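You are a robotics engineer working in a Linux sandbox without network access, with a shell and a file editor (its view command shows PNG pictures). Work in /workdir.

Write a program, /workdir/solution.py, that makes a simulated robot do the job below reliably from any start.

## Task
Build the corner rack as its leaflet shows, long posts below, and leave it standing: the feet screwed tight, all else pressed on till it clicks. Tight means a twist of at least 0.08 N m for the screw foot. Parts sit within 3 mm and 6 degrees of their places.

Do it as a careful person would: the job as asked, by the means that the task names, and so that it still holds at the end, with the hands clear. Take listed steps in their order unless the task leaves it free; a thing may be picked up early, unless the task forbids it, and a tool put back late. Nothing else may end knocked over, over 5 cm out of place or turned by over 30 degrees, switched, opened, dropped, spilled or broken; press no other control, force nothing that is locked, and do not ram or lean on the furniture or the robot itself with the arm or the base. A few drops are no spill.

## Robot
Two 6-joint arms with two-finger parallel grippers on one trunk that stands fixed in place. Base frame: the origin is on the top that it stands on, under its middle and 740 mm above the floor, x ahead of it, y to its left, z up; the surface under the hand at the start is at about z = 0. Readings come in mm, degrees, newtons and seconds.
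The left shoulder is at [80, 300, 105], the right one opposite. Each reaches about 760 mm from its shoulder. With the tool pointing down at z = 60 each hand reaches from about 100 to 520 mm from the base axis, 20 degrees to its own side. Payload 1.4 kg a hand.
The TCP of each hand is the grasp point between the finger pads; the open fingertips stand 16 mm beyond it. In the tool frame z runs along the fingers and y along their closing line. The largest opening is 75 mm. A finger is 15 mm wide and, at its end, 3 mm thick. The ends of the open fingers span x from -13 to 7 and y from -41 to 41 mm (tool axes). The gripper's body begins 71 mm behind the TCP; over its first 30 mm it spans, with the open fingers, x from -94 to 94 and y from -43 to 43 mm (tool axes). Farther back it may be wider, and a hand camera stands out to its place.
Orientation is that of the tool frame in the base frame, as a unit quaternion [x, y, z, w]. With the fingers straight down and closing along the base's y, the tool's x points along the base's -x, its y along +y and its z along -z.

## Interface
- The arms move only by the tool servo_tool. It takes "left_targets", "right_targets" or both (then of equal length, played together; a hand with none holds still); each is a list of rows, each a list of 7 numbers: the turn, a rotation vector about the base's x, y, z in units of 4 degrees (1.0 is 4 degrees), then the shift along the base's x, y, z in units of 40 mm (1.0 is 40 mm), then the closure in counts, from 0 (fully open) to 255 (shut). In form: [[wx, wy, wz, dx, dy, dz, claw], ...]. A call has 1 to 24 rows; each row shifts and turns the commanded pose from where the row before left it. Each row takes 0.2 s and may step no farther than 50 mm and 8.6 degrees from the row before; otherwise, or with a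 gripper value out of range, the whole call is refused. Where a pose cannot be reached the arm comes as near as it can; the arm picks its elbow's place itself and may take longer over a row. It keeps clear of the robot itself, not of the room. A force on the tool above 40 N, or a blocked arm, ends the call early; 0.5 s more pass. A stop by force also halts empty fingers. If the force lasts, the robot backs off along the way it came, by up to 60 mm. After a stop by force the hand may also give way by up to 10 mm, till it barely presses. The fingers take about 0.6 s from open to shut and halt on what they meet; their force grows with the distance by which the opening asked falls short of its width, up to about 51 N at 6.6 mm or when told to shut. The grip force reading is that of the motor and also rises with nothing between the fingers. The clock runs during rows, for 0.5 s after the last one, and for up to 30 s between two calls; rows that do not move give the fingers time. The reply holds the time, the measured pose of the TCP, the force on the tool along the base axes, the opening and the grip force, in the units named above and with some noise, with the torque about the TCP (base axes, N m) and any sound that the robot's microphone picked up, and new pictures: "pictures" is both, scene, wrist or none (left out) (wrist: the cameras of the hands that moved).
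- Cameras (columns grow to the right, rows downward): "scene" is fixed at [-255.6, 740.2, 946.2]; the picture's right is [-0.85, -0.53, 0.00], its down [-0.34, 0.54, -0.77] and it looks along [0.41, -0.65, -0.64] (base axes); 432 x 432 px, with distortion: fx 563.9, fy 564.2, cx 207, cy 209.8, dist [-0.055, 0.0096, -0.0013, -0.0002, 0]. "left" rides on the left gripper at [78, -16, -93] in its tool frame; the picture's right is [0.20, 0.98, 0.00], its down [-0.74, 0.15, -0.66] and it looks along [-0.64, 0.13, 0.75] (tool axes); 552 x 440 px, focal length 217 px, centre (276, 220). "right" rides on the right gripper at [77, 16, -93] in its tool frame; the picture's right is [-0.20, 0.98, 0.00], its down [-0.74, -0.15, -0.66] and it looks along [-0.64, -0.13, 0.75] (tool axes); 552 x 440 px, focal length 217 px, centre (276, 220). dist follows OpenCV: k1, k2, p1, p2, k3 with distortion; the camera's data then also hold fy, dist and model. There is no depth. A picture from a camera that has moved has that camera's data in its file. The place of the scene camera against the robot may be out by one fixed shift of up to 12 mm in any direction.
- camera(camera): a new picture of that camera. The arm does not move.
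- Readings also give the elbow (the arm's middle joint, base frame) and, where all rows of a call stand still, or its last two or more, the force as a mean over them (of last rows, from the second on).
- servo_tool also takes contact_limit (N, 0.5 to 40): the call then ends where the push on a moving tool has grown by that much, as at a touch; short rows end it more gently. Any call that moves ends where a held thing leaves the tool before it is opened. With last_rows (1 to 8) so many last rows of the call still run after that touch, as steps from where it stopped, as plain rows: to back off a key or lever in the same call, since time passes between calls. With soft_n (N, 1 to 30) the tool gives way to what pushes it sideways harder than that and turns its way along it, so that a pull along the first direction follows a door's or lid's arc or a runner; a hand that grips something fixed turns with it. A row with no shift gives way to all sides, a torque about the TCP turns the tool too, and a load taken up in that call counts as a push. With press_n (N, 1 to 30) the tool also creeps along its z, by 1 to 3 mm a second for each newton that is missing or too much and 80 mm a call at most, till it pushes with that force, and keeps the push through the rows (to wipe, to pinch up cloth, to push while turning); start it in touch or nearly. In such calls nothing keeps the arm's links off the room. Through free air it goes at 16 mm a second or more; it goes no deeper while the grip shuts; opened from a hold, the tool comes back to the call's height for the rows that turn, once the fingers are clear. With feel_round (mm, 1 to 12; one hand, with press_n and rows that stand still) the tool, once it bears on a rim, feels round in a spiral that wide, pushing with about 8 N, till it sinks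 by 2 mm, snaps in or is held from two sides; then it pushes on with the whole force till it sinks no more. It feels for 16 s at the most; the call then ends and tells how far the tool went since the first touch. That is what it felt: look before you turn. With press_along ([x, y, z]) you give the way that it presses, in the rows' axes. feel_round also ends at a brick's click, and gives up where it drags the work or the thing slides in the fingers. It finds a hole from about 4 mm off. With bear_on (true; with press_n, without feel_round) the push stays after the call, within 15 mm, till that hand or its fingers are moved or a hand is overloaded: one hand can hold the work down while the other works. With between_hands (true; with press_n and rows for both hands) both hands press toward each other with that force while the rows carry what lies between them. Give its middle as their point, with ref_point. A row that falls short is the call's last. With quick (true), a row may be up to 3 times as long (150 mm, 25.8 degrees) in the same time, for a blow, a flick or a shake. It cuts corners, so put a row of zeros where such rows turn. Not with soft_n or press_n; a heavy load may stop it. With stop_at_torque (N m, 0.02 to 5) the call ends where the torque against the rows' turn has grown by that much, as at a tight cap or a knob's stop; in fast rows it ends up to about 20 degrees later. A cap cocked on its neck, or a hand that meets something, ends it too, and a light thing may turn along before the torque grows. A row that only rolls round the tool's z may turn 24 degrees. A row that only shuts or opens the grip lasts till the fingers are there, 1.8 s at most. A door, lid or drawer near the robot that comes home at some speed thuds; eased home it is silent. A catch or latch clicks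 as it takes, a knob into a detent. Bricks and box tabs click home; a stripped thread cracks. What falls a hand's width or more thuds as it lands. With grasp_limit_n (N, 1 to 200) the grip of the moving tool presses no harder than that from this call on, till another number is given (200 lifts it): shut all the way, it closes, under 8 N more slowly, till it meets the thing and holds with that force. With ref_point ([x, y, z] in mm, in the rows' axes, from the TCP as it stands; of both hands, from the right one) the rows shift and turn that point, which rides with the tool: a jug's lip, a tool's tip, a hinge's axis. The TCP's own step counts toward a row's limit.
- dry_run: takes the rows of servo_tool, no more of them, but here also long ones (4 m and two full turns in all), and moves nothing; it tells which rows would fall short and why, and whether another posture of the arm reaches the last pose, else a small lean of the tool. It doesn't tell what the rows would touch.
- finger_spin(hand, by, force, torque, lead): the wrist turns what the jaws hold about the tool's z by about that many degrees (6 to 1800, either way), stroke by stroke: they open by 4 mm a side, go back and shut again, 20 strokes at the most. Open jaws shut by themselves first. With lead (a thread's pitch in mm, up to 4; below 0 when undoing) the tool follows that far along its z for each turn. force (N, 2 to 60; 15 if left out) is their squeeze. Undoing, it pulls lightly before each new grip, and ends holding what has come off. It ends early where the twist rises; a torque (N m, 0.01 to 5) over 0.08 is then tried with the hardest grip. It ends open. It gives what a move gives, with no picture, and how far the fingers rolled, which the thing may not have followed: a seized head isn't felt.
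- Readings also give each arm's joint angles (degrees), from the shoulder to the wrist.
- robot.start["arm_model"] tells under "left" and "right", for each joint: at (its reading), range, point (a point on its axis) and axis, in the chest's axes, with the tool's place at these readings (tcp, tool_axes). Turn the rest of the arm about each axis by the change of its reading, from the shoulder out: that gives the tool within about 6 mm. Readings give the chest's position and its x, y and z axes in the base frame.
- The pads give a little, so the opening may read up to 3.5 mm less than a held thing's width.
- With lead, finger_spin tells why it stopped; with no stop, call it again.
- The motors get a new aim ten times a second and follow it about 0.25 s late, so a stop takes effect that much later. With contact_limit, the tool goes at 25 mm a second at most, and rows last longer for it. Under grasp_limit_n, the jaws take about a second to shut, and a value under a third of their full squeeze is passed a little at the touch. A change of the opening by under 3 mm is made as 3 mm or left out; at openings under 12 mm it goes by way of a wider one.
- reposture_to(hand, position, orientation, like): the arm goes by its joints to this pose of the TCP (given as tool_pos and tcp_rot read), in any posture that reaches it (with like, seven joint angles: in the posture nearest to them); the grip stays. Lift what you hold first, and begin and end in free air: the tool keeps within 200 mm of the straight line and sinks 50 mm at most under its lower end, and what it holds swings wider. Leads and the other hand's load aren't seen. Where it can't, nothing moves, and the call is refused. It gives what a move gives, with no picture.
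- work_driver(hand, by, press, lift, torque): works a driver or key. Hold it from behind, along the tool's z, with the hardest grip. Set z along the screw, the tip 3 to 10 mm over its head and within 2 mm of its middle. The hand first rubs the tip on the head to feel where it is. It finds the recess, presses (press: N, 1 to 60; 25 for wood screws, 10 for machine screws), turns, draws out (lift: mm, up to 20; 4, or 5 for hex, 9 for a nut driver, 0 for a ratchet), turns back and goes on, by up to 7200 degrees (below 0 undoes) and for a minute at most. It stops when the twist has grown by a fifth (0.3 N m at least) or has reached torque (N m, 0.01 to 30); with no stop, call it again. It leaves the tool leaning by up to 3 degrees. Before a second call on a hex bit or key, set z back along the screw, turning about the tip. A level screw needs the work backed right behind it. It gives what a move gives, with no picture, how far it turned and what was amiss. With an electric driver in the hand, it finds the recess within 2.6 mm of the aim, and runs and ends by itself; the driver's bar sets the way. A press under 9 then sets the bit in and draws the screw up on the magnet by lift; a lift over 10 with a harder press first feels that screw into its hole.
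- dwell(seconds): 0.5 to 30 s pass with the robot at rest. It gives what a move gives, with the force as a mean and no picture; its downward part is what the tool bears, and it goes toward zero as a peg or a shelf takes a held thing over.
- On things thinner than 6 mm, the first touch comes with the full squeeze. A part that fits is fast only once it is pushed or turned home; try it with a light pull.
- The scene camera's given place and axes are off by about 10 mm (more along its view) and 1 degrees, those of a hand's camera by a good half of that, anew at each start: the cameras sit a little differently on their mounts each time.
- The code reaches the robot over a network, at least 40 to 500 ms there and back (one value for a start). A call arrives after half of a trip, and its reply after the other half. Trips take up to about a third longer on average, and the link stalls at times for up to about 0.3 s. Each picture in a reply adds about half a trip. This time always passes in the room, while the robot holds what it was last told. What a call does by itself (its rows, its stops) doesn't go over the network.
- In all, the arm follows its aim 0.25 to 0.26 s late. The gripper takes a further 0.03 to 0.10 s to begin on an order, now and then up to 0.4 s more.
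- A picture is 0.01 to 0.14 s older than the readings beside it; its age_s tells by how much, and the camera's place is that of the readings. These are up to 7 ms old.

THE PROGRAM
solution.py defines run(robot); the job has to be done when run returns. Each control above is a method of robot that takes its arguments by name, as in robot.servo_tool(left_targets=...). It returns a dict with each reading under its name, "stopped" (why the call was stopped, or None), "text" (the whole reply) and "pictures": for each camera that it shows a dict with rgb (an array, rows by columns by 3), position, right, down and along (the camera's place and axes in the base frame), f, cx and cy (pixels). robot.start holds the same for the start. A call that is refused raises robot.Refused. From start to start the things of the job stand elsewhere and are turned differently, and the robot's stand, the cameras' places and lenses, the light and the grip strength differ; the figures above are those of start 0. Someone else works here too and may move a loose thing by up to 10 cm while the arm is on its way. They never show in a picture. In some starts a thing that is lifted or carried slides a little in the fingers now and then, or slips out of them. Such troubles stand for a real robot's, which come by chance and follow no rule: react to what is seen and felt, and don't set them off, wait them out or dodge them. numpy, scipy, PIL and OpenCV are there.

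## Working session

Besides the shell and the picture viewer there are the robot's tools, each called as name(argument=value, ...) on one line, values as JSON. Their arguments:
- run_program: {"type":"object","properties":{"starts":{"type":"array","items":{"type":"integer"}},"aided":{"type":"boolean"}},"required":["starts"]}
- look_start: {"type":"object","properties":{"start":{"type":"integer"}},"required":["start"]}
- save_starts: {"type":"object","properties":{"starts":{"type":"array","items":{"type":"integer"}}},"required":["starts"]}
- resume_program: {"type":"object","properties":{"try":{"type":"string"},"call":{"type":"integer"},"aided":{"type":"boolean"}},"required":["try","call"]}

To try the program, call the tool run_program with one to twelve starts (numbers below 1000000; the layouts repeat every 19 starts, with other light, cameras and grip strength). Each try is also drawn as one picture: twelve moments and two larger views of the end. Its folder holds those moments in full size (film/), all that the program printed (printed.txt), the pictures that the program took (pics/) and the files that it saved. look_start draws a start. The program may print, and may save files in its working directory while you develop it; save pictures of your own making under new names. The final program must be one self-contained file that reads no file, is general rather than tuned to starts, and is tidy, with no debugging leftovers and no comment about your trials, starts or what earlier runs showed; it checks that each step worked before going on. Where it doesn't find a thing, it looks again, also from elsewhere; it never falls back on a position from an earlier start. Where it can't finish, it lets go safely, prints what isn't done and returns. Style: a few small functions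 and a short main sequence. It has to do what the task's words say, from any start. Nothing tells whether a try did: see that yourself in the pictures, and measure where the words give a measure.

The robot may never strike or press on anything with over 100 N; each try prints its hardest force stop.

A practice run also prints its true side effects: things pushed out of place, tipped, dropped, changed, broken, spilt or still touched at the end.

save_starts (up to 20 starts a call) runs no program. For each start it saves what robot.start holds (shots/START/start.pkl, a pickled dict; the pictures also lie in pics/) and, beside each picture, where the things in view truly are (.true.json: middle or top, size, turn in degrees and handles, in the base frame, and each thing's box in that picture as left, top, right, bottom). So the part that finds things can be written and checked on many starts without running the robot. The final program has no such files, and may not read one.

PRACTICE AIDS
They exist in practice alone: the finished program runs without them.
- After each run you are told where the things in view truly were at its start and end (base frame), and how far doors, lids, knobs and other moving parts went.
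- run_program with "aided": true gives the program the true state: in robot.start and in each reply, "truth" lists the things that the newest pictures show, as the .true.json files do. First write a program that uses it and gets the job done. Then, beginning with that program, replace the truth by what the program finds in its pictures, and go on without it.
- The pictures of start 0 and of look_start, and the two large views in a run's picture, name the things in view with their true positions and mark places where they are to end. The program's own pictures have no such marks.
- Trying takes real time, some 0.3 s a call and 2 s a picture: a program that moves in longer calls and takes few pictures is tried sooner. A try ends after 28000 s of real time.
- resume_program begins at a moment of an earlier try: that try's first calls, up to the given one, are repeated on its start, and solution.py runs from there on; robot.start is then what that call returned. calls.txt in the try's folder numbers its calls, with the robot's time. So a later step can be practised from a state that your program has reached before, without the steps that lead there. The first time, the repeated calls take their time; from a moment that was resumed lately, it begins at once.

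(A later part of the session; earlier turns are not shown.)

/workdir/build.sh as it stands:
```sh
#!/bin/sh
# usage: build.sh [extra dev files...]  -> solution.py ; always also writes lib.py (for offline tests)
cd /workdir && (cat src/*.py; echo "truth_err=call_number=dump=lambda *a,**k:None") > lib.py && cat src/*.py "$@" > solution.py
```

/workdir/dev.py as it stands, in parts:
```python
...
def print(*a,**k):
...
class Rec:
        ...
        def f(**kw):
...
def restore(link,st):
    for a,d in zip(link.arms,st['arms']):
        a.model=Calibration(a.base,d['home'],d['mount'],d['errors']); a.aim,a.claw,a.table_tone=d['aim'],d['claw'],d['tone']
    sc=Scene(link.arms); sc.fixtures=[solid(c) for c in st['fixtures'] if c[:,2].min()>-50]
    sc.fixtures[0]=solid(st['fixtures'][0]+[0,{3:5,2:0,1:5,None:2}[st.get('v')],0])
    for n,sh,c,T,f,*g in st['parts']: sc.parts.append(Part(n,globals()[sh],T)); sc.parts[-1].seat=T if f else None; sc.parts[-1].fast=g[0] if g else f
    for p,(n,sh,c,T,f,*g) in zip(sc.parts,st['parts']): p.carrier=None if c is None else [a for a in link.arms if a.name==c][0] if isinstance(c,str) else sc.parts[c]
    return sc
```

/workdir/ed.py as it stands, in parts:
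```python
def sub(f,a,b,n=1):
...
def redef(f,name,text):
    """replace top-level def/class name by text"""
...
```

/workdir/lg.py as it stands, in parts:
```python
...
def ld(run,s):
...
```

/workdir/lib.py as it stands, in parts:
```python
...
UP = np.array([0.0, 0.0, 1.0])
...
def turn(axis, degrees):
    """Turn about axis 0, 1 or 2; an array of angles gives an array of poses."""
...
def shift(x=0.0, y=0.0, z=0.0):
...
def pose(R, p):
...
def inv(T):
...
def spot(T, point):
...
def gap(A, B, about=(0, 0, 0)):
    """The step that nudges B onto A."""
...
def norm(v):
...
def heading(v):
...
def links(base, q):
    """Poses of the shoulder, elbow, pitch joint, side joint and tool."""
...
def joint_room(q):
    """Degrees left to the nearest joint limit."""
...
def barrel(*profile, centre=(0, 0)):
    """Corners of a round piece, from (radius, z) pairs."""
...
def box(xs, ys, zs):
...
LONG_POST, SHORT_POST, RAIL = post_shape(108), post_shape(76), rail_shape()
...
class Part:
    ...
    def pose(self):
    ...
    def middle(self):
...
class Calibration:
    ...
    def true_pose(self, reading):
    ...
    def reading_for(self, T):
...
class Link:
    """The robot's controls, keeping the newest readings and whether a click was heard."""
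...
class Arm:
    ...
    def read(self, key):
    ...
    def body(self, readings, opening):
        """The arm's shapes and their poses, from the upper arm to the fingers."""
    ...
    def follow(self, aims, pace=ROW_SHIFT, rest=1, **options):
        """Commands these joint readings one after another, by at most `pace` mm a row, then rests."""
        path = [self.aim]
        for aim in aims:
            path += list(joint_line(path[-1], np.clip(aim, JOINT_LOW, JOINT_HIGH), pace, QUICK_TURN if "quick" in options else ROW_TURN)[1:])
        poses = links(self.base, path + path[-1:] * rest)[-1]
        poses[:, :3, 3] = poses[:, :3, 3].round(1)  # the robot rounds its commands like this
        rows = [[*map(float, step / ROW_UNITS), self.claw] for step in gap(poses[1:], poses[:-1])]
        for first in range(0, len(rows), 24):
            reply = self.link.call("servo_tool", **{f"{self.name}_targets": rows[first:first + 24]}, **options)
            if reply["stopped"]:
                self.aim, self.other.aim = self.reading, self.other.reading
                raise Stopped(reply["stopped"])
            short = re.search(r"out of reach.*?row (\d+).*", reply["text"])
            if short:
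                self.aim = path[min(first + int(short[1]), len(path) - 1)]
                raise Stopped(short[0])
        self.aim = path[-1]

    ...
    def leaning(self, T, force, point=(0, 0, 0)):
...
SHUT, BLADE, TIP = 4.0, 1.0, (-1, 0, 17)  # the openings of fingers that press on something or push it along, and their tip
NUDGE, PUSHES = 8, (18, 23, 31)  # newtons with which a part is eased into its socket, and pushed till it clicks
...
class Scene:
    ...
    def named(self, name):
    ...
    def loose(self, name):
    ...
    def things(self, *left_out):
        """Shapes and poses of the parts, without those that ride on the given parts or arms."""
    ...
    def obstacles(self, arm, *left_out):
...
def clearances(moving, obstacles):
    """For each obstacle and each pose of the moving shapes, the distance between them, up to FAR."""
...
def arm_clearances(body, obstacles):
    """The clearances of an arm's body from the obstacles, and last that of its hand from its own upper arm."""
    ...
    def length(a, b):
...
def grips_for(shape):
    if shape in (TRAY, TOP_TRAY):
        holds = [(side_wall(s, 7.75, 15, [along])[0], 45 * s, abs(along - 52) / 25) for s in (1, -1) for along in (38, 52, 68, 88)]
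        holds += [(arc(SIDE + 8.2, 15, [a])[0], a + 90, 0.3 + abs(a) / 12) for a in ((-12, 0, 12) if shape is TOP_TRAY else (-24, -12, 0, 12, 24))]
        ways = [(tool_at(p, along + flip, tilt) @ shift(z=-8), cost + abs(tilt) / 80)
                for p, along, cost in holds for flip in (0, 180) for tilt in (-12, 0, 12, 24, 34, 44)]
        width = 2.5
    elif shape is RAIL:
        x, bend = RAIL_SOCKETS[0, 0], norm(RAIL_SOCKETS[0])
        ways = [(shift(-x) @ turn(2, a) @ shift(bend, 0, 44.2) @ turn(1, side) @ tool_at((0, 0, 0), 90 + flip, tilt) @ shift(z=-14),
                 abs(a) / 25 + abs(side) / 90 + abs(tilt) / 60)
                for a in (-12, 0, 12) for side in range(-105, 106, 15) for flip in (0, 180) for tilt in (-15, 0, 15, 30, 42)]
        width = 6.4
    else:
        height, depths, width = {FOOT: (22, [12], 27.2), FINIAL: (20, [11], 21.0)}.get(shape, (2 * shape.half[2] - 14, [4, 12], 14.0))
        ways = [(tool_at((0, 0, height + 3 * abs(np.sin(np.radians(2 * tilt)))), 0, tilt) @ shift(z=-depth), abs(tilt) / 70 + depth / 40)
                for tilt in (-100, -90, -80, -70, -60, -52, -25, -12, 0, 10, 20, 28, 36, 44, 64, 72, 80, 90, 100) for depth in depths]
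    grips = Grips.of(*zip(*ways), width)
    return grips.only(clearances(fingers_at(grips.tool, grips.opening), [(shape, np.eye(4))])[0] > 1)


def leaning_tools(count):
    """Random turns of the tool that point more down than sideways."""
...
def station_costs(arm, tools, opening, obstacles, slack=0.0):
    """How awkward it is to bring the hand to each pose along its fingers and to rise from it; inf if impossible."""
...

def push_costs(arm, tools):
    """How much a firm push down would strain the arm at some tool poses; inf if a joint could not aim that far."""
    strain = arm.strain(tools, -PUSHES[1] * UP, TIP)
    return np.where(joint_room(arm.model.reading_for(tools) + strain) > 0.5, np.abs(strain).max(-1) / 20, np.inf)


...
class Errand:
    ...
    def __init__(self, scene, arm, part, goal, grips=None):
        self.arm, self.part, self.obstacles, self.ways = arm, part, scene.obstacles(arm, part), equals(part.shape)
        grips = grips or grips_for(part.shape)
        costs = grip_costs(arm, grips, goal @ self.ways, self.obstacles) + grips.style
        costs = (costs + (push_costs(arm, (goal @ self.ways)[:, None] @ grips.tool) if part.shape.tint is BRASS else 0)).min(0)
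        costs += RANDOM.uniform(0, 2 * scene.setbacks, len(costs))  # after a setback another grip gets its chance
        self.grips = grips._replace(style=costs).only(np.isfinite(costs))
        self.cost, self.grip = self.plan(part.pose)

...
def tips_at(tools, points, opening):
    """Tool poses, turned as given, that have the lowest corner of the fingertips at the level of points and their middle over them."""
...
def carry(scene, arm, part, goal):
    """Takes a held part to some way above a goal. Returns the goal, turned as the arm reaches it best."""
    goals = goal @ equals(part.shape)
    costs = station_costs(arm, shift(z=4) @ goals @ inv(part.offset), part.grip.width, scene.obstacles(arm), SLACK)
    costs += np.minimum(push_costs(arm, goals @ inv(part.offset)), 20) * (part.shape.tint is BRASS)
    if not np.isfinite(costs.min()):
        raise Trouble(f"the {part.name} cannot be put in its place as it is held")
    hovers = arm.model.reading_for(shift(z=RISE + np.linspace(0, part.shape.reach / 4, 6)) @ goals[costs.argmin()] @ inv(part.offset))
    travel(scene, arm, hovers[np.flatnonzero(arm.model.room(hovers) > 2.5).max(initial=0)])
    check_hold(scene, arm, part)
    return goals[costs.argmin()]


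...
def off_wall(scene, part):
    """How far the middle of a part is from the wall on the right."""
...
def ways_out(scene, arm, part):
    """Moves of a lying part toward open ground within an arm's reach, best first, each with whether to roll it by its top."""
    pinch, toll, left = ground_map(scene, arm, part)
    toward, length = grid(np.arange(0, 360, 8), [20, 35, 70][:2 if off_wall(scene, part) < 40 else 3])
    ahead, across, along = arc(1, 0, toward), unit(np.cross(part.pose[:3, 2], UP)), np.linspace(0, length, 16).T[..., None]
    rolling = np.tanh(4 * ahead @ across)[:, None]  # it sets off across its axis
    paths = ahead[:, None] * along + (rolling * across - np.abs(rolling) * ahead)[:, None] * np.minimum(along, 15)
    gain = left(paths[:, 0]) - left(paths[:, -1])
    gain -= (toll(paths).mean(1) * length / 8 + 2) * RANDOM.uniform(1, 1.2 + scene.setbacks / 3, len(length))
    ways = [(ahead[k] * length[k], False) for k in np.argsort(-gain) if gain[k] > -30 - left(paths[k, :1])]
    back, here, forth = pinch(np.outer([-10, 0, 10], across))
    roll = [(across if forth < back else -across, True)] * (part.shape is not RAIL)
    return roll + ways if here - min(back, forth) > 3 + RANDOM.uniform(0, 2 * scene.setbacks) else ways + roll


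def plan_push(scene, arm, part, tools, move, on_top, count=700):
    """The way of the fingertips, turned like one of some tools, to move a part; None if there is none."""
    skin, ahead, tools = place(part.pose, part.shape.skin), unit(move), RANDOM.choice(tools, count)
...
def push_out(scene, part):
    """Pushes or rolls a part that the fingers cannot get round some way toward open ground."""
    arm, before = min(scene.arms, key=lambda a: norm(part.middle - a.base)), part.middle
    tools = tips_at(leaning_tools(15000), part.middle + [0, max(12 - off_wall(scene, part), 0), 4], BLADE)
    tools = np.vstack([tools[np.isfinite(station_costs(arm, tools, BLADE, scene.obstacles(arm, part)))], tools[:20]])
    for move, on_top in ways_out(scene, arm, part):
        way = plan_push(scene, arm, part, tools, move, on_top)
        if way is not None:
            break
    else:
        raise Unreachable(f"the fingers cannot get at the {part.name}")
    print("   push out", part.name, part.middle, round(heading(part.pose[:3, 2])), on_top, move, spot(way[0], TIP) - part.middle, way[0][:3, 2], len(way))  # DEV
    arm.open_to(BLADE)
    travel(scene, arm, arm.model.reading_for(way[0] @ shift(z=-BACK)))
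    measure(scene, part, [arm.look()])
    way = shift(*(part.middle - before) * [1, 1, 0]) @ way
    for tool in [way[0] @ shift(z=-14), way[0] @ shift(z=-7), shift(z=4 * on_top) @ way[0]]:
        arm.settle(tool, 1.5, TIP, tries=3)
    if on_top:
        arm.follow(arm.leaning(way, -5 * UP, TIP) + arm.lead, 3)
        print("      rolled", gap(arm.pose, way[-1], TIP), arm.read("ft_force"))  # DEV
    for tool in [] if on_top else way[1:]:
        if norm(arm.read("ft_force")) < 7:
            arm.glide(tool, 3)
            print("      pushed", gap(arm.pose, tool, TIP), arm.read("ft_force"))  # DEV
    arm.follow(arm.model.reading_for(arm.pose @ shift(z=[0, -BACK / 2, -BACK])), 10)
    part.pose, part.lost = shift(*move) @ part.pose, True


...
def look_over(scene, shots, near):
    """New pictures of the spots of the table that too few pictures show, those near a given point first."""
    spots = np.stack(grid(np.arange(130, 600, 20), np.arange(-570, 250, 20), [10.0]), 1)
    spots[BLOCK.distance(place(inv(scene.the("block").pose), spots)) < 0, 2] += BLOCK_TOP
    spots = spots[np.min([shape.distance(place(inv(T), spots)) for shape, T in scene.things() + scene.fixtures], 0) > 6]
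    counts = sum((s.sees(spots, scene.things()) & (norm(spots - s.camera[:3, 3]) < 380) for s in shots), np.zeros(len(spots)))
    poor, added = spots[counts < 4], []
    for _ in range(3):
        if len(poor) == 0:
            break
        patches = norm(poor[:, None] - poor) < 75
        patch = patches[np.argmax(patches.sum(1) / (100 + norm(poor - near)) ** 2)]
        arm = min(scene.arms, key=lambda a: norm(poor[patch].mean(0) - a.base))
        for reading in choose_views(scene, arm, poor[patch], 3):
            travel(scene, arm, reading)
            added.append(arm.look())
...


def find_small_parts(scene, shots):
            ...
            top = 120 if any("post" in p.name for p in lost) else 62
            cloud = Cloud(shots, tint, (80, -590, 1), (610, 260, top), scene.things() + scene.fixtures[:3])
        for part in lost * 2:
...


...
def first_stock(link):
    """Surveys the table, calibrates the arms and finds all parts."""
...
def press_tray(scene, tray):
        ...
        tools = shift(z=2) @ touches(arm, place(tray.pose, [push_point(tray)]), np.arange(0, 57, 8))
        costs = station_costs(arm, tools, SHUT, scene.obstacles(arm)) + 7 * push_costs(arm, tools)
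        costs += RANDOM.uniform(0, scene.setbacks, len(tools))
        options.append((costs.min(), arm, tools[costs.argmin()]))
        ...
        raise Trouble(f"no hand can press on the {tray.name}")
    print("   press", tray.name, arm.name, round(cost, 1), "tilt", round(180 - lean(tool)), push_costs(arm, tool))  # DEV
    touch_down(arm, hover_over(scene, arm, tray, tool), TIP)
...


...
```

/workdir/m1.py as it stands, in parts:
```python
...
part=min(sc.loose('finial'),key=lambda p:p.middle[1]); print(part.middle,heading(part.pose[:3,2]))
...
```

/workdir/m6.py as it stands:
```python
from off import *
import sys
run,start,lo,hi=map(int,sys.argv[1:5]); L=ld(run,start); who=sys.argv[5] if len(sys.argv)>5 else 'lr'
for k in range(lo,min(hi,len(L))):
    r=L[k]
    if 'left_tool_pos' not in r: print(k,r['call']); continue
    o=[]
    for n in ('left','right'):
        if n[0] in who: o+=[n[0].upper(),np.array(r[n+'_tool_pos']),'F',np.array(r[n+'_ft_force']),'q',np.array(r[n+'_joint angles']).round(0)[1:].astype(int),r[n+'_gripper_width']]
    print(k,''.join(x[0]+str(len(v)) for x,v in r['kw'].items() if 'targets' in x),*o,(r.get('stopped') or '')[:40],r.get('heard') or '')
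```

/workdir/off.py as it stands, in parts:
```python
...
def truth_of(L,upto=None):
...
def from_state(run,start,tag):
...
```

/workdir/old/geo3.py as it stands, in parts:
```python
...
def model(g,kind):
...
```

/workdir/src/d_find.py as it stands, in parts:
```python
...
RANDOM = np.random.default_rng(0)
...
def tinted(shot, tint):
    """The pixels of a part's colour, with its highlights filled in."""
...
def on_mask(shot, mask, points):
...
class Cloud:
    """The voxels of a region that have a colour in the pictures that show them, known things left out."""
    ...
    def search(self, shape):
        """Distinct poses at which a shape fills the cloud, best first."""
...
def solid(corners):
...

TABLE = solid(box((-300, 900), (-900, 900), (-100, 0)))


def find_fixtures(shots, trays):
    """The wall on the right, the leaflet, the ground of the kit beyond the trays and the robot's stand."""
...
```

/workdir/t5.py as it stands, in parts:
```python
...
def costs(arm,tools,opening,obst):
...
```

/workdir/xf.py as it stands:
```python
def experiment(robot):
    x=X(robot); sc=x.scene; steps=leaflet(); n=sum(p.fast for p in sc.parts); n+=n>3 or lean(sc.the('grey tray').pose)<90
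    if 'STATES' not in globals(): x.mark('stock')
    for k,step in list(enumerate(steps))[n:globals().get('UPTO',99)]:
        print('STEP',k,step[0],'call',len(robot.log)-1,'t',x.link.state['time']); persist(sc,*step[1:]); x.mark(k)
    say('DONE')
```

```bash
cd /workdir; python3 - <<'E'
from ed import *
sub('d',"""TABLE = solid(box((-300, 900), (-900, 900), (-100, 0)))
""","""TABLE = solid(box((-300, 900), (-900, 900), (-100, 0)))
MOUNTS = [solid(corners) for y in (-300, 300)  # the arms' bases, as the robot itself keeps clear of them
          for corners in (box((-40, 103), (y - 107, y + 107), (0, 62)), barrel((55, 0), (55, 150), centre=(60, y)))]
""")
redef('g','push_costs','''def push_costs(arm, tools, costs):
    """What a firm push down at some tool poses adds to their costs; inf if the arm may not aim that far."""
    possible, result = np.isfinite(costs), np.full(costs.shape, np.inf)
    if possible.any():
        strain = arm.strain(tools[possible], -PUSHES[1] * UP, TIP)
        aims = arm.model.reading_for(tools[possible]) + strain
        allowed = (joint_room(aims) > 0.5) & (arm_clearances(arm.body(aims, 20), MOUNTS).min(0) > 3)
        result[possible] = np.where(allowed, np.abs(strain).max(-1) / 20, np.inf)
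    return result
''')
sub('g',"push_costs(arm, (goal @ self.ways)[:, None] @ grips.tool) if","push_costs(arm, (goal @ self.ways)[:, None] @ grips.tool, costs) if")
sub('h_sk',"push_costs(arm, goals @ inv(part.offset))","push_costs(arm, goals @ inv(part.offset), costs)")
sub('k',"""        costs = station_costs(arm, tools, SHUT, scene.obstacles(arm)) + 7 * push_costs(arm, tools)
        costs += RANDOM.uniform(0, scene.setbacks, len(tools))""","""        costs = station_costs(arm, tools, SHUT, scene.obstacles(arm))
        costs += 7 * push_costs(arm, tools, costs) + RANDOM.uniform(0, scene.setbacks, len(tools))""")
sub('k',""", push_costs(arm, tool))  # DEV""",""")  # DEV""")
sub('f',"""            short = re.search(r"out of reach.*?row (\\d+).*", reply["text"])
            if short:
                self.aim = path[min(first + int(short[1]), len(path) - 1)]
""","""            short = re.search(r"out of reach.*?row (\\d+).*?short by ([\\d.]+).*", reply["text"])
            if short:  # the command stays as near to that row as the arm can come
                positions = poses[:first + int(short[1]) + 1, :3, 3]
                self.aim = path[np.abs(norm(positions - positions[-1]) - float(short[2]))[-3:].argmin() + max(len(positions) - 3, 0)]
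""")
s=open('dev.py').read()
s=s.replace("    sc.fixtures[0]=solid(","    sc.fixtures=sc.fixtures[:3]+[solid(barrel((55,0),(55,700))),*MOUNTS]\n    sc.fixtures[0]=solid(")
open('dev.py','w').write(s)
E
grep -h -o "out of reach.\{0,200\}" runs/0[34]*/log.txt | sed 's/[0-9.]\+/N/g' | sort | uniq -c | sort -rn | head; ./build.sh; OMP_NUM_THREADS=1 timeout 550 python3 m1.py 45 90 13 "[110,130,145,160,420,435,450,470]"
```

```text
     21 out of reach, approached as far as the arm can
     19 out of reach, approached as far as the arm can; trying again
      9 out of reach; trying again
      9 out of reach, approached as far as the arm can: row N (row N: the arm would meet the robot's body; short by N mm and N degrees)
      9 out of reach, approached as far as the arm can': "row N (row N: the arm would meet the robot's body; short by N mm and"}
      8 out of reach, approached as far as the arm can: row N (row N: the arm would meet the robot's body; short by N mm and N degrees); trying again
      7 out of reach, approached as far as the arm can': 'row N (row N: the arm would meet the other arm; short by N mm and N'}
      6 out of reach, approached as far as the arm can': "row N (row N: the arm would meet the robot's body; short by N mm an"}
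      5 out of reach, approached as far as the arm can': 'row N (row N: joint N at its end (N is at the shoulder); short by N '}
      5 out of reach, approached as far as the arm can': "row N (row N: the arm would meet the robot's body; short by N mm "}
[ 283.3 -539.8   10.4] -5.292985166864678
wall -552.0 block [[145.0, -500.0], [148.0, -332.0], [429.0, -505.0], [432.0, -337.0]]
              110          130          145          160          420          435          450          470
  38 222212112222 223222222222 ..#..4..##.. ..###...###. ############ 3.4###34.### 222222222222 112211112222
  32 222222222222 233333223323 ............ ............ ............ 3........... 223233223223 222221222222
  27 222322223332 23443323..33 ......4..... ............ ............ 4........... 223634234343 222232222232
  23 223.3222...3 34...334...3 5..........4 ............ ............ 4..........5 233.44233454 2223.2222332
  20 223..333...4 3....434...4 3....44..... 3....54..... ............ 55.......... 333.563344.4 222443333.33
```

```bash
cd /workdir; python3 - <<'E'
from ed import *
sub('f',"""                positions = poses[:first + int(short[1]) + 1, :3, 3]
                self.aim = path[np.abs(norm(positions - positions[-1]) - float(short[2]))[-3:].argmin() + max(len(positions) - 3, 0)]
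""","""                row = first + int(short[1])
                self.aim = path[row] + (path[row - 1] - path[row]) * float(short[2]) / max(40 * norm(rows[row - 1][3:6]), float(short[2]), 1)
""")
sub('f',"""        poses = links(self.base, path + path[-1:] * rest)[-1]
""","""        path += path[-1:] * rest
        poses = links(self.base, path)[-1]
""")
E
./build.sh; cat > m16.py <<'E'
from off import *
import sys
sc,(L,R),_=from_state(45,90,13); del _
part=min(sc.loose('finial'),key=lambda p:p.middle[1]); T0=shift(*-part.middle*[1,1,0])@part.pose; T0=turn(2,-heading(T0[:3,2]))@T0
for x,y,h in eval(sys.argv[1]):
    part.pose=shift(x,y)@turn(2,h)@T0; t0=time.time(); arm=R
    tools = tips_at(leaning_tools(15000), part.middle + [0, max(12 - off_wall(sc, part), 0), 4], BLADE)
    tools = np.vstack([tools[np.isfinite(station_costs(arm, tools, BLADE, sc.obstacles(arm, part)))], tools[:20]])
    out=[]
    for n,(move,on_top) in enumerate(ways_out(sc,arm,part)):
        way=plan_push(sc,arm,part,tools,move,on_top)
        if way is not None:
            out.append((n,move.round()[:2].tolist(),on_top,way[0][:3,2].round(1).tolist(),arm.model.reading_for(way[-1]).round().tolist()))
            if len(out)>1: break
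    print(x,y,h,len(tools),out,'%.0fs'%(time.time()-t0),flush=True)
E
OMP_NUM_THREADS=1 timeout 550 python3 m16.py "[(283,-548,0),(250,-548,0),(205,-550,0),(178,-550,0),(160,-550,0),(145,-550,0),(178,-535,0),(178,-535,90),(330,-548,0),(390,-548,0),(420,-548,0)]"; sed -n 210,214p runs/045_start91/log.txt; python3 m6.py 45 91 920 945 r
```

```text
283 -548 0 253 [(0, [-0.0, 1.0], True, [0.1, -0.6, -0.8], [-27.0, 6.0, 129.0, 25.0, 27.0, -32.0]), (8, [-33.0, 12.0], False, [0.3, -0.6, -0.8], [-31.0, -3.0, 142.0, 10.0, 20.0, -30.0])] 7s
250 -548 0 272 [(0, [-0.0, 1.0], True, [0.1, -0.7, -0.7], [-25.0, 3.0, 137.0, 18.0, 39.0, -30.0]), (1, [-33.0, 12.0], False, [-0.0, -0.5, -0.9], [-29.0, 6.0, 131.0, 34.0, 28.0, -45.0])] 4s
205 -550 0 296 [(0, [-0.0, 1.0], True, [0.1, -0.5, -0.8], [-38.0, -10.0, 143.0, 23.0, 20.0, -43.0]), (28, [-20.0, 4.0], False, [0.4, -0.6, -0.7], [-45.0, -19.0, 155.0, 7.0, 9.0, -40.0])] 15s
178 -550 0 275 [(0, [-0.0, 1.0], True, [-0.2, -0.5, -0.8], [-35.0, 3.0, 133.0, 38.0, 34.0, -38.0]), (22, [-20.0, 4.0], False, [0.1, -0.6, -0.8], [-40.0, -12.0, 150.0, 18.0, 22.0, -51.0])] 12s
160 -550 0 286 [(0, [-0.0, 1.0], True, [-0.0, -0.7, -0.7], [-34.0, -12.0, 154.0, 12.0, 38.0, -43.0]), (31, [-20.0, 4.0], False, [0.2, -0.5, -0.8], [-51.0, -22.0, 155.0, 17.0, 9.0, -55.0])] 17s
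145 -550 0 304 [(34, [-20.0, 4.0], False, [0.1, -0.5, -0.8], [-49.0, -21.0, 155.0, 19.0, 16.0, -58.0]), (39, [-34.0, 7.0], False, [0.3, -0.5, -0.8], [-59.0, -30.0, 159.0, 19.0, 3.0, -60.0])] 21s
178 -535 0 346 [(0, [-35.0, 2.0], False, [0.2, -0.5, -0.9], [-50.0, -19.0, 151.0, 22.0, 7.0, -54.0]), (1, [-34.0, 7.0], False, [0.2, -0.5, -0.9], [-47.0, -17.0, 149.0, 23.0, 12.0, -48.0])] 4s
178 -535 90 367 [(0, [-31.0, 16.0], False, [0.1, -0.5, -0.9], [-43.0, -14.0, 148.0, 28.0, 18.0, -46.0]), (1, [-28.0, 21.0], False, [0.1, -0.6, -0.8], [-40.0, -19.0, 153.0, 20.0, 21.0, -42.0])] 4s
330 -548 0 129 [(0, [-0.0, 1.0], True, [0.4, -0.5, -0.7], [-29.0, 2.0, 136.0, 7.0, 14.0, -43.0]), (8, [34.0, 10.0], False, [0.4, -0.5, -0.8], [-28.0, 6.0, 132.0, 8.0, 15.0, -24.0])] 7s
390 -548 0 91 [(0, [-0.0, 1.0], True, [0.2, -0.5, -0.9], [-23.0, 23.0, 103.0, 35.0, 21.0, -24.0]), (13, [19.0, 6.0], False, [0.4, -0.5, -0.8], [-23.0, 17.0, 118.0, 14.0, 21.0, -21.0])] 8s
420 -548 0 137 [(0, [-0.0, 1.0], True, [0.1, -0.5, -0.9], [-21.0, 33.0, 88.0, 46.0, 24.0, -23.0]), (34, [-20.0, 4.0], False, [-0.1, -0.5, -0.8], [-17.0, 47.0, 72.0, 64.0, 32.0, -40.0])] 19s
STEP 14 finial call 920 t 2132.3
   push out finial [ 191.3 -538.2   10.4] 52 True [-0.8  0.6 -0. ] [ 4.  -5.6 15.4] [-0.1 -0.7 -0.7] 7
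   measure finial q0.71 h27 [ 0.   0.1  0.4 -0.4  0.  -0. ] err -0,-2,-1
      rolled [  5.6   3.2   1.3  -9.3  20.2 -21.1] [1.7, 0.0, 0.5]
   seek: lost ['finial'] 9
920 r24 R [ 309.8 -299.9  201. ] F [-1.8 -0.1 -1.4] q [-12   0  98  73  91   1] 35.4  
921 r3 R [ 310.3 -299.2  201.6] F [-0.2 -0.1  0. ] q [-12   0  98  73  91   1] 0.0  
922 r23 R [ 200.  -508.8   69. ] F [ 2.  -0.3  2. ] q [-32   0 150  34 130 100] 0.0  
923 camera
924 r5 R [ 193.5 -526.6   55.8] F [0.8 0.9 2. ] q [-30   0 153  24 128  95] 0.0  
925 r2 R [ 194.  -526.9   54.6] F [-0.1  0.9  1.6] q [-29   0 153  24 128  94] 0.0  
926 r4 R [ 194.1 -529.2   49.7] F [0.5 1.4 0.5] q [-28   0 154  22 127  93] 0.0  
927 r2 R [ 193.7 -532.4   49.7] F [4.  0.  1.9] q [-28   0 154  21 127  92] 0.0  
928 r3 R [ 191.8 -535.7   47.5] F [0.8 1.1 1.2] q [-27   0 154  19 126  91] 0.0  
929 r24 R [ 164.5 -502.7   23.3] F [ 5.4 -1.1  0.5] q [-33   0 159  26 124  90] 0.0  
930 r1 R [ 164.6 -502.8   23.5] F [1.7 0.  0.5] q [-33   0 159  26 124  90] 0.0  
931 r6 R [ 170.1 -476.8   47.3] F [-0.5 -1.3 -1.4] q [-38   0 154  42 128 100] 0.0  
932 r23 R [ 309.1 -302.4  201.7] F [-1.8 -0.5 -2.2] q [-13   0  98  73  91   0] 0.0  
933 r9 R [ 226.1 -464.5  120.1] F [0.  0.1 1.1] q [-10   0 119  62 113 -25] 0.0  
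934 camera
935 r16 R [ 202.9 -424.   123. ] F [-0.5 -2.   1.9] q [-23   0 130  75 143  85] 0.0  
936 camera
937 r18 R [ 161.8 -478.9  148. ] F [2.2 0.1 0.5] q [-35   0 126  60  83 -48] 0.0  
938 camera
939 r11 R [ 310.3 -302.   199.1] F [-1.2 -2.2 -3. ] q [-12   0  99  72  91   0] 0.0  
940 r7 R [ 267.4 -458.   162.3] F [-0.9  1.1 -0.5] q [-11   0 105  71  80 -60] 0.0  
941 camera
942 r24 R [ 230.6 -428.1  147.2] F [-0.1 -0.6  0.6] q [-40   0 131  60 108  88] 0.0  
943 camera
944 r19 R [ 273.1 -434.4  146.3] F [-1.4  0.1 -1.1] q [-19   0 117  57 100 -20] 0.0  
```

```bash
cd /workdir; grep -n "^FINIAL\|^FOOT" -A1 src/b_shapes.py; sed -n '/^class Cloud/,/^def find_fixtures/p' src/d_find.py
```

```text
133:FOOT = Shape([barrel((7, 0), (7, 12)), barrel((13.6, 12), (13.6, 28))], tint=BLACK)
134:FINIAL = Shape([barrel((6.2, 0), (7, 1), (7, 12)), barrel((10.5, 12), (10.5, 21), (9.3, 25.5), (6, 28.8), (2, 30))], tint=BRASS)
135-LONG_POST, SHORT_POST, RAIL = post_shape(108), post_shape(76), rail_shape()
class Cloud:
    """The voxels of a region that have a colour in the pictures that show them, known things left out."""

    def __init__(self, shots, tint, low, high, known):
        axes = [np.arange(a, b, VOXEL) for a, b in zip(low, high)]
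        points, self.shots, self.low, self.size = np.stack(grid(*axes), 1), shots, np.array(low), list(map(len, axes))
        votes = np.array([on_mask(s, tinted(s, tint), points) for s in shots])
        self.likely = votes.sum(0) >= 2
        self.points, self.votes = points[self.likely], votes[:, self.likely]
        self.seen = np.array([s.sees(self.points, known) for s in shots])
        for shape, T in known:
            if shape.tint is tint:
                self.remove(shape, T)

    def remove(self, shape, T):
        self.seen &= ~np.array([on_mask(s, silhouette(s, shape, T), self.points) for s in self.shots])

    def search(self, shape):
        """Distinct poses at which a shape fills the cloud, best first."""
        share = np.clip(2 * (self.votes & self.seen).sum(0) / (self.seen.sum(0) + 1.0) - 0.7, 0, 1)
        if (share > 0.3).sum() < 10:
            return []
        volume, count = np.zeros(self.size), 40000
        volume.ravel()[self.likely] = share
        core = shape.middle + RANDOM.uniform(-1, 1, (8000, 3)) * shape.half
        core, volume = core[shape.distance(core) < -1.5][:60], gaussian_filter(volume, 0.7)
        yaw, tilt = RANDOM.uniform(0, 360, (2, count))
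        poses = shift(*RANDOM.choice(self.points[share > 0.3], count).T) @ turn(2, yaw) @ turn(1, tilt)
        poses, scores = climb(lambda T: look_up(volume, self.low, place(T, core - shape.middle)).mean(-1),
                              poses @ shift(*(shape.middle - RANDOM.choice(core, count)).T), [2, 2, 2, 0.6, 0.6, 0.6])
        found = []
        for T in poses[scores > 0.15] @ shift(*-shape.middle):
            if all(shape.distance(place(inv(other) @ T, core)).mean() > 1 for other in found):
                found.append(T)
        return found[:4]


def rested(shape, T):
    """A pose in which a small part nearly lies on the table, made to lie there on its nearest broad side."""
    corners = np.vstack(shape.pieces)
    if shape.tint is None or shape is RAIL and lean(T) < 30 or place(T, corners)[:, 2].min() > 3.5:
        return T
    hull = ConvexHull(corners)
    a, b, c = corners[hull.simplices.T]
    areas = norm(np.cross(b - a, c - a))
    sides = hull.equations[areas > areas.max() / 8, :3] @ T[:3, :3].T
    down = sides[sides[:, 2].argmin()]
    T = nudge(T, np.r_[np.degrees(np.cross(down, -UP)) * (down[2] < -0.99), 0, 0, 0], shape.middle)
    return shift(z=-place(T, corners)[:, 2].min()) @ T


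def best_views(shots, shape, T, blockers, count):
    """The pictures that show the most of a part, and largest."""
    points = place(T, shape.skin[::len(shape.skin) // 30 + 1])
    worth = [s.sees(points, blockers).mean() / norm(s.camera[:3, 3] - points.mean(0)) for s in shots]
    return [shots[k] for k in np.argsort(worth)[::-1][:count]]


def find_loose(shape, cloud, blockers):
    """The fit of the best match of a shape in a cloud, or None."""
    fits = []
    for T in cloud.search(shape):
        views, guesses, doubt = best_views(cloud.shots, shape, T, blockers, 4), [T], ANY_WAY
        if shape in (FOOT, FINIAL):
            ways = [np.eye(4), turn(0, 180), *turn(2, np.arange(0, 360, 30)) @ turn(1, 90)]
            guesses = [rested(shape, shift(*spot(T, shape.middle)) @ way @ shift(*-shape.middle)) for way in ways]
            doubt = [1, 1, 15, 4, 4, 3]
        fit = max((Fit(shape, guess, views, doubt, blockers, (4, 3, 2, 1.5)) for guess in guesses), key=lambda f: f.quality)
        fits.append(Fit(shape, fit.pose, views, doubt, blockers))
        if fits[-1].quality > 0.62:
            break
    return max((f for f in fits if f.quality > 0.42 and f.hits > 40), key=lambda f: f.quality, default=None)


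def solid(corners):
    return Shape([corners], 500), np.eye(4)


TABLE = solid(box((-300, 900), (-900, 900), (-100, 0)))
MOUNTS = [solid(corners) for y in (-300, 300)  # the arms' bases, as the robot itself keeps clear of them
          for corners in (box((-40, 103), (y - 107, y + 107), (0, 62)), barrel((55, 0), (55, 150), centre=(60, y)))]


def find_fixtures(shots, trays):
```

```bash
cd /workdir; python3 - <<'E'
from ed import *
sub('d',"""        votes = np.array([on_mask(s, tinted(s, tint), points) for s in shots])
        self.likely = votes.sum(0) >= 2
        self.points, self.votes = points[self.likely], votes[:, self.likely]
""","""        masks = [(s, tinted(s, tint)) for s in shots]
        self.likely = sum(on_mask(*mask, points).astype("u1") for mask in masks) >= 2
        self.points = points[self.likely]
        self.votes = np.array([on_mask(*mask, self.points) for mask in masks])
""")
sub('d',"""    return max((f for f in fits if f.quality > 0.42 and f.hits > 40), key=lambda f: f.quality, default=None)
""","""    resting = [f for f in fits if clearances([(shape, f.pose[None])], blockers + [TABLE]).min() < 6]
    return max((f for f in resting if f.quality > 0.42 and f.hits > 40), key=lambda f: f.quality, default=None)
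""")
sub('h_st',"np.arange(130, 600, 20), np.arange(-570, 250, 20)","np.arange(10, 600, 20), np.arange(-570, 250, 20)")
sub('h_st',"Cloud(shots, tint, (80, -590, 1), (610, 260, top), scene.things() + scene.fixtures[:3])","Cloud(shots, tint, (-10, -590, 1), (610, 260, top), scene.things() + scene.fixtures)")
sub('g',"FINIAL: (20, [11], 21.0)","FINIAL: (21, [11], 21.0)")
sub('h_sk',"""    ways = [(ahead[k] * length[k], False) for k in np.argsort(-gain) if gain[k] > -30 - left(paths[k, :1])]
    back, here, forth = pinch(np.outer([-10, 0, 10], across))
    roll = [(across if forth < back else -across, True)] * (part.shape is not RAIL)
    return roll + ways if here - min(back, forth) > 3 + RANDOM.uniform(0, 2 * scene.setbacks) else ways + roll
""","""    back, here, forth = pinch(np.outer([-10, 0, 10], across))
    roll, pinched = across if forth < back else -across, here - min(back, forth) > 3 + RANDOM.uniform(0, 2 * scene.setbacks)
    order = [k for k in np.argsort(-gain) if gain[k] > -30 - left(paths[k, :1])]
    early = [k for k in order if not pinched or gain[k] > 0 and ahead[k] @ roll > 0.6]
    first, last = [[(ahead[k] * length[k], False) for k in order if (k in early) == is_early] for is_early in (True, False)]
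    return first + [(roll, True)] * (part.shape is not RAIL) + last
""")
sub('h_sk',"""        arm.follow(arm.leaning(way, -5 * UP, TIP) + arm.lead, 3)
""","""        spring = gap(arm.model.true_pose(arm.leaning(way[0], -UP, TIP)), way[0], TIP)[3:]  # a slip off the top flicks it by this, per newton
        arm.follow(arm.leaning(way, -min(5, 16 / norm(spring)) * UP, TIP) + arm.lead, 3)
""")
E
./build.sh; grep -n "def on_mask" -A12 src/*.py; grep -n "def sees" -A14 src/c_vision.py; OMP_NUM_THREADS=1 timeout 550 python3 m16.py "[(283,-548,0),(130,-538,52),(120,-538,120),(460,-538,52),(250,-538,52),(250,-520,0)]"
```

```text
src/d_find.py:73:def on_mask(shot, mask, points):
src/d_find.py-74-    return np.concatenate([look_up(mask.T, 0, shot.project(chunk) * VOXEL) > 0 for chunk in np.array_split(points, 20)])
src/d_find.py-75-
src/d_find.py-76-
src/d_find.py-77-class Cloud:
src/d_find.py-78-    """The voxels of a region that have a colour in the pictures that show them, known things left out."""
src/d_find.py-79-
src/d_find.py-80-    def __init__(self, shots, tint, low, high, known):
src/d_find.py-81-        axes = [np.arange(a, b, VOXEL) for a, b in zip(low, high)]
src/d_find.py-82-        points, self.shots, self.low, self.size = np.stack(grid(*axes), 1), shots, np.array(low), list(map(len, axes))
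src/d_find.py-83-        masks = [(s, tinted(s, tint)) for s in shots]
src/d_find.py-84-        self.likely = sum(on_mask(*mask, points).astype("u1") for mask in masks) >= 2
src/d_find.py-85-        self.points = points[self.likely]
39:    def sees(self, points, blockers=(), slack=1.5):
40-        """Which points are in the picture and hidden neither by the hand nor by a (shape, pose) blocker."""
41-        local = place(inv(self.camera), points)
42-        seen = (local[:, 2] > 20) & (np.abs(pixels(local) - CENTRE) < SIZE / 2 - 4).all(1)
43-        hand = fingers_at(self.tool, self.opening) + [(PALM, self.tool)]
44-        for shape, T in hand + list(blockers):
45-            seen[seen] = ~shape.hides(spot(inv(T), self.camera[:3, 3]), place(inv(T), points[seen]), slack)
46-        return seen
47-
48-
49-class Shot(View):
50-    """A picture from a hand's camera."""
51-
52-    def __init__(self, arm, rgb):
53-        super().__init__(arm, arm.reading)
283 -548 0 253 [(26, [-0.0, 1.0], True, [0.1, -0.6, -0.8], [-26.0, 9.0, 126.0, 27.0, 32.0, -31.0]), (31, [-20.0, 4.0], False, [0.3, -0.5, -0.8], [-33.0, -2.0, 140.0, 10.0, 16.0, -35.0])] 20s
130 -538 52 342 [(5, [-22.0, 28.0], False, [-0.2, -0.7, -0.7], [-52.0, -41.0, 165.0, 28.0, 35.0, 95.0]), (8, [-25.0, 24.0], False, [0.2, -0.5, -0.8], [-51.0, -32.0, 160.0, 25.0, 12.0, -62.0])] 7s
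120 -538 120 292 [(0, [1.0, 0.0], True, [-0.3, -0.6, -0.7], [-48.0, -26.0, 152.0, 36.0, 40.0, 101.0]), (13, [13.0, 15.0], False, [0.2, -0.5, -0.8], [-90.0, -38.0, 166.0, 24.0, -11.0, 102.0])] 10s
460 -538 52 229 [(6, [-1.0, 1.0], True, [0.1, -0.6, -0.8], [-12.0, 38.0, 88.0, 45.0, 36.0, -58.0]), (18, [-16.0, 12.0], False, [0.1, -0.6, -0.8], [-14.0, 44.0, 77.0, 48.0, 37.0, -19.0])] 11s
250 -538 52 289 [(0, [-34.0, 7.0], False, [0.0, -0.6, -0.8], [-30.0, 2.0, 136.0, 24.0, 30.0, -28.0]), (1, [-33.0, 12.0], False, [0.1, -0.5, -0.8], [-33.0, -1.0, 137.0, 25.0, 23.0, -30.0])] 3s
250 -520 0 563 [(0, [-35.0, 2.0], False, [-0.0, -0.4, -0.9], [-33.0, 7.0, 127.0, 39.0, 21.0, -28.0]), (1, [-35.0, -2.0], False, [-0.0, -0.4, -0.9], [-32.0, 7.0, 126.0, 40.0, 21.0, -30.0])] 4s
```

```bash
cd /workdir; cat lg.py | head -20; cat > t2.py <<'E'
from off import *
import sys,lib,resource
class Fake:
    Refused=ZeroDivisionError
    def __init__(s,L): s.L=L; s.k=0; s.start=L[0]
    def __getattr__(s,n):
        def f(**kw):
            s.k+=1; assert s.L[s.k]['call']==n and s.k<63,'more looking'; return s.L[s.k]
        return f
for a in sys.argv[1:]:
    run,start=map(int,a.split(':')); L=ld(run,start)[:64]; t0=time.time(); tr=truth_of(L,63)
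    try:
        sc=first_stock(Link(Fake(L))); o=[]
        for p in sc.named('finial')+sc.named('guard rail'):
            c=spot(p.pose,(5.5,0,25) if p.shape is RAIL else p.shape.middle); o.append('%.0f'%min([norm(c-t['centre']) for t in tr if p.name in t['name']]))
        print(a,o,'%.0fs'%(time.time()-t0),flush=True)
    except AssertionError as e: print(a,e,flush=True)
E
(OMP_NUM_THREADS=1 python3 t2.py 45:78 45:85 45:90 45:91 38:57 38:58 | grep -v seek > t2a.txt &  OMP_NUM_THREADS=1 python3 t2.py 45:93 45:89 45:79 45:82 38:61 38:67 | grep -v seek > t2b.txt; wait); cat t2a.txt t2b.txt
```

```text
import pickle,sys,numpy as np
from PIL import Image, ImageDraw
def load(run):
    import glob
    return pickle.load(open(glob.glob(f'runs/{int(run):03d}_*/log.pkl')[0],'rb'))
def montage(ims,out,cols=3,sc=1,labels=None):
    ims=[Image.fromarray(np.ascontiguousarray(i)) for i in ims]
    ims=[i.resize((int(i.width*sc),int(i.height*sc)),Image.LANCZOS) for i in ims]
    w=max(i.width for i in ims);h=max(i.height for i in ims)
    W=Image.new('RGB',(w*cols,h*((len(ims)+cols-1)//cols)))
    for k,i in enumerate(ims):
        if labels: ImageDraw.Draw(i).text((3,3),str(labels[k]),fill=(255,255,0))
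        W.paste(i,(w*(k%cols),h*(k//cols)))
    W.save(out)
def ld(run,s):
    L=pickle.load(open(f'runs/{int(run):03d}_start{s}/log.pkl','rb'))
    import cv2
    for r in L:
        for p in (r.get('pictures') or {}).values():
            if 'png' in p: p['rgb']=cv2.imdecode(p['png'],1)
45:78 ['1', '1', '2', '3'] 43s
45:85 ['2', '2', '4', '2'] 44s
45:90 ['1', '1', '3', '3'] 48s
45:91 ['1', '1', '2', '1'] 42s
45:93 ['2', '2', '2', '2'] 39s
45:89 ['1', '1', '2', '3'] 50s
45:79 ['1', '1', '1', '2'] 48s
45:82 ['1', '1', '1', '3'] 49s
38:61 ['2', '1', '1', '3'] 54s
38:67 ['1', '1', '1', '2'] 52sTraceback (most recent call last):
  File "/workdir/t2.py", line 11, in <module>
    run,start=map(int,a.split(':')); L=ld(run,start)[:64]; t0=time.time(); tr=truth_of(L,63)
                                       ~~^^^^^^^^^^^
  File "/workdir/lg.py", line 16, in ld
    L=pickle.load(open(f'runs/{int(run):03d}_start{s}/log.pkl','rb'))
                  ~~~~^^^^^^^^^^^^^^^^^^^^^^^^^^^^^^^^^^^^^^^^^^^^^^
FileNotFoundError: [Errno 2] No such file or directory: 'runs/038_start57/log.pkl'
```

```bash
cd /workdir; ./build.sh dev.py xf.py
```

```text
(no output)
```

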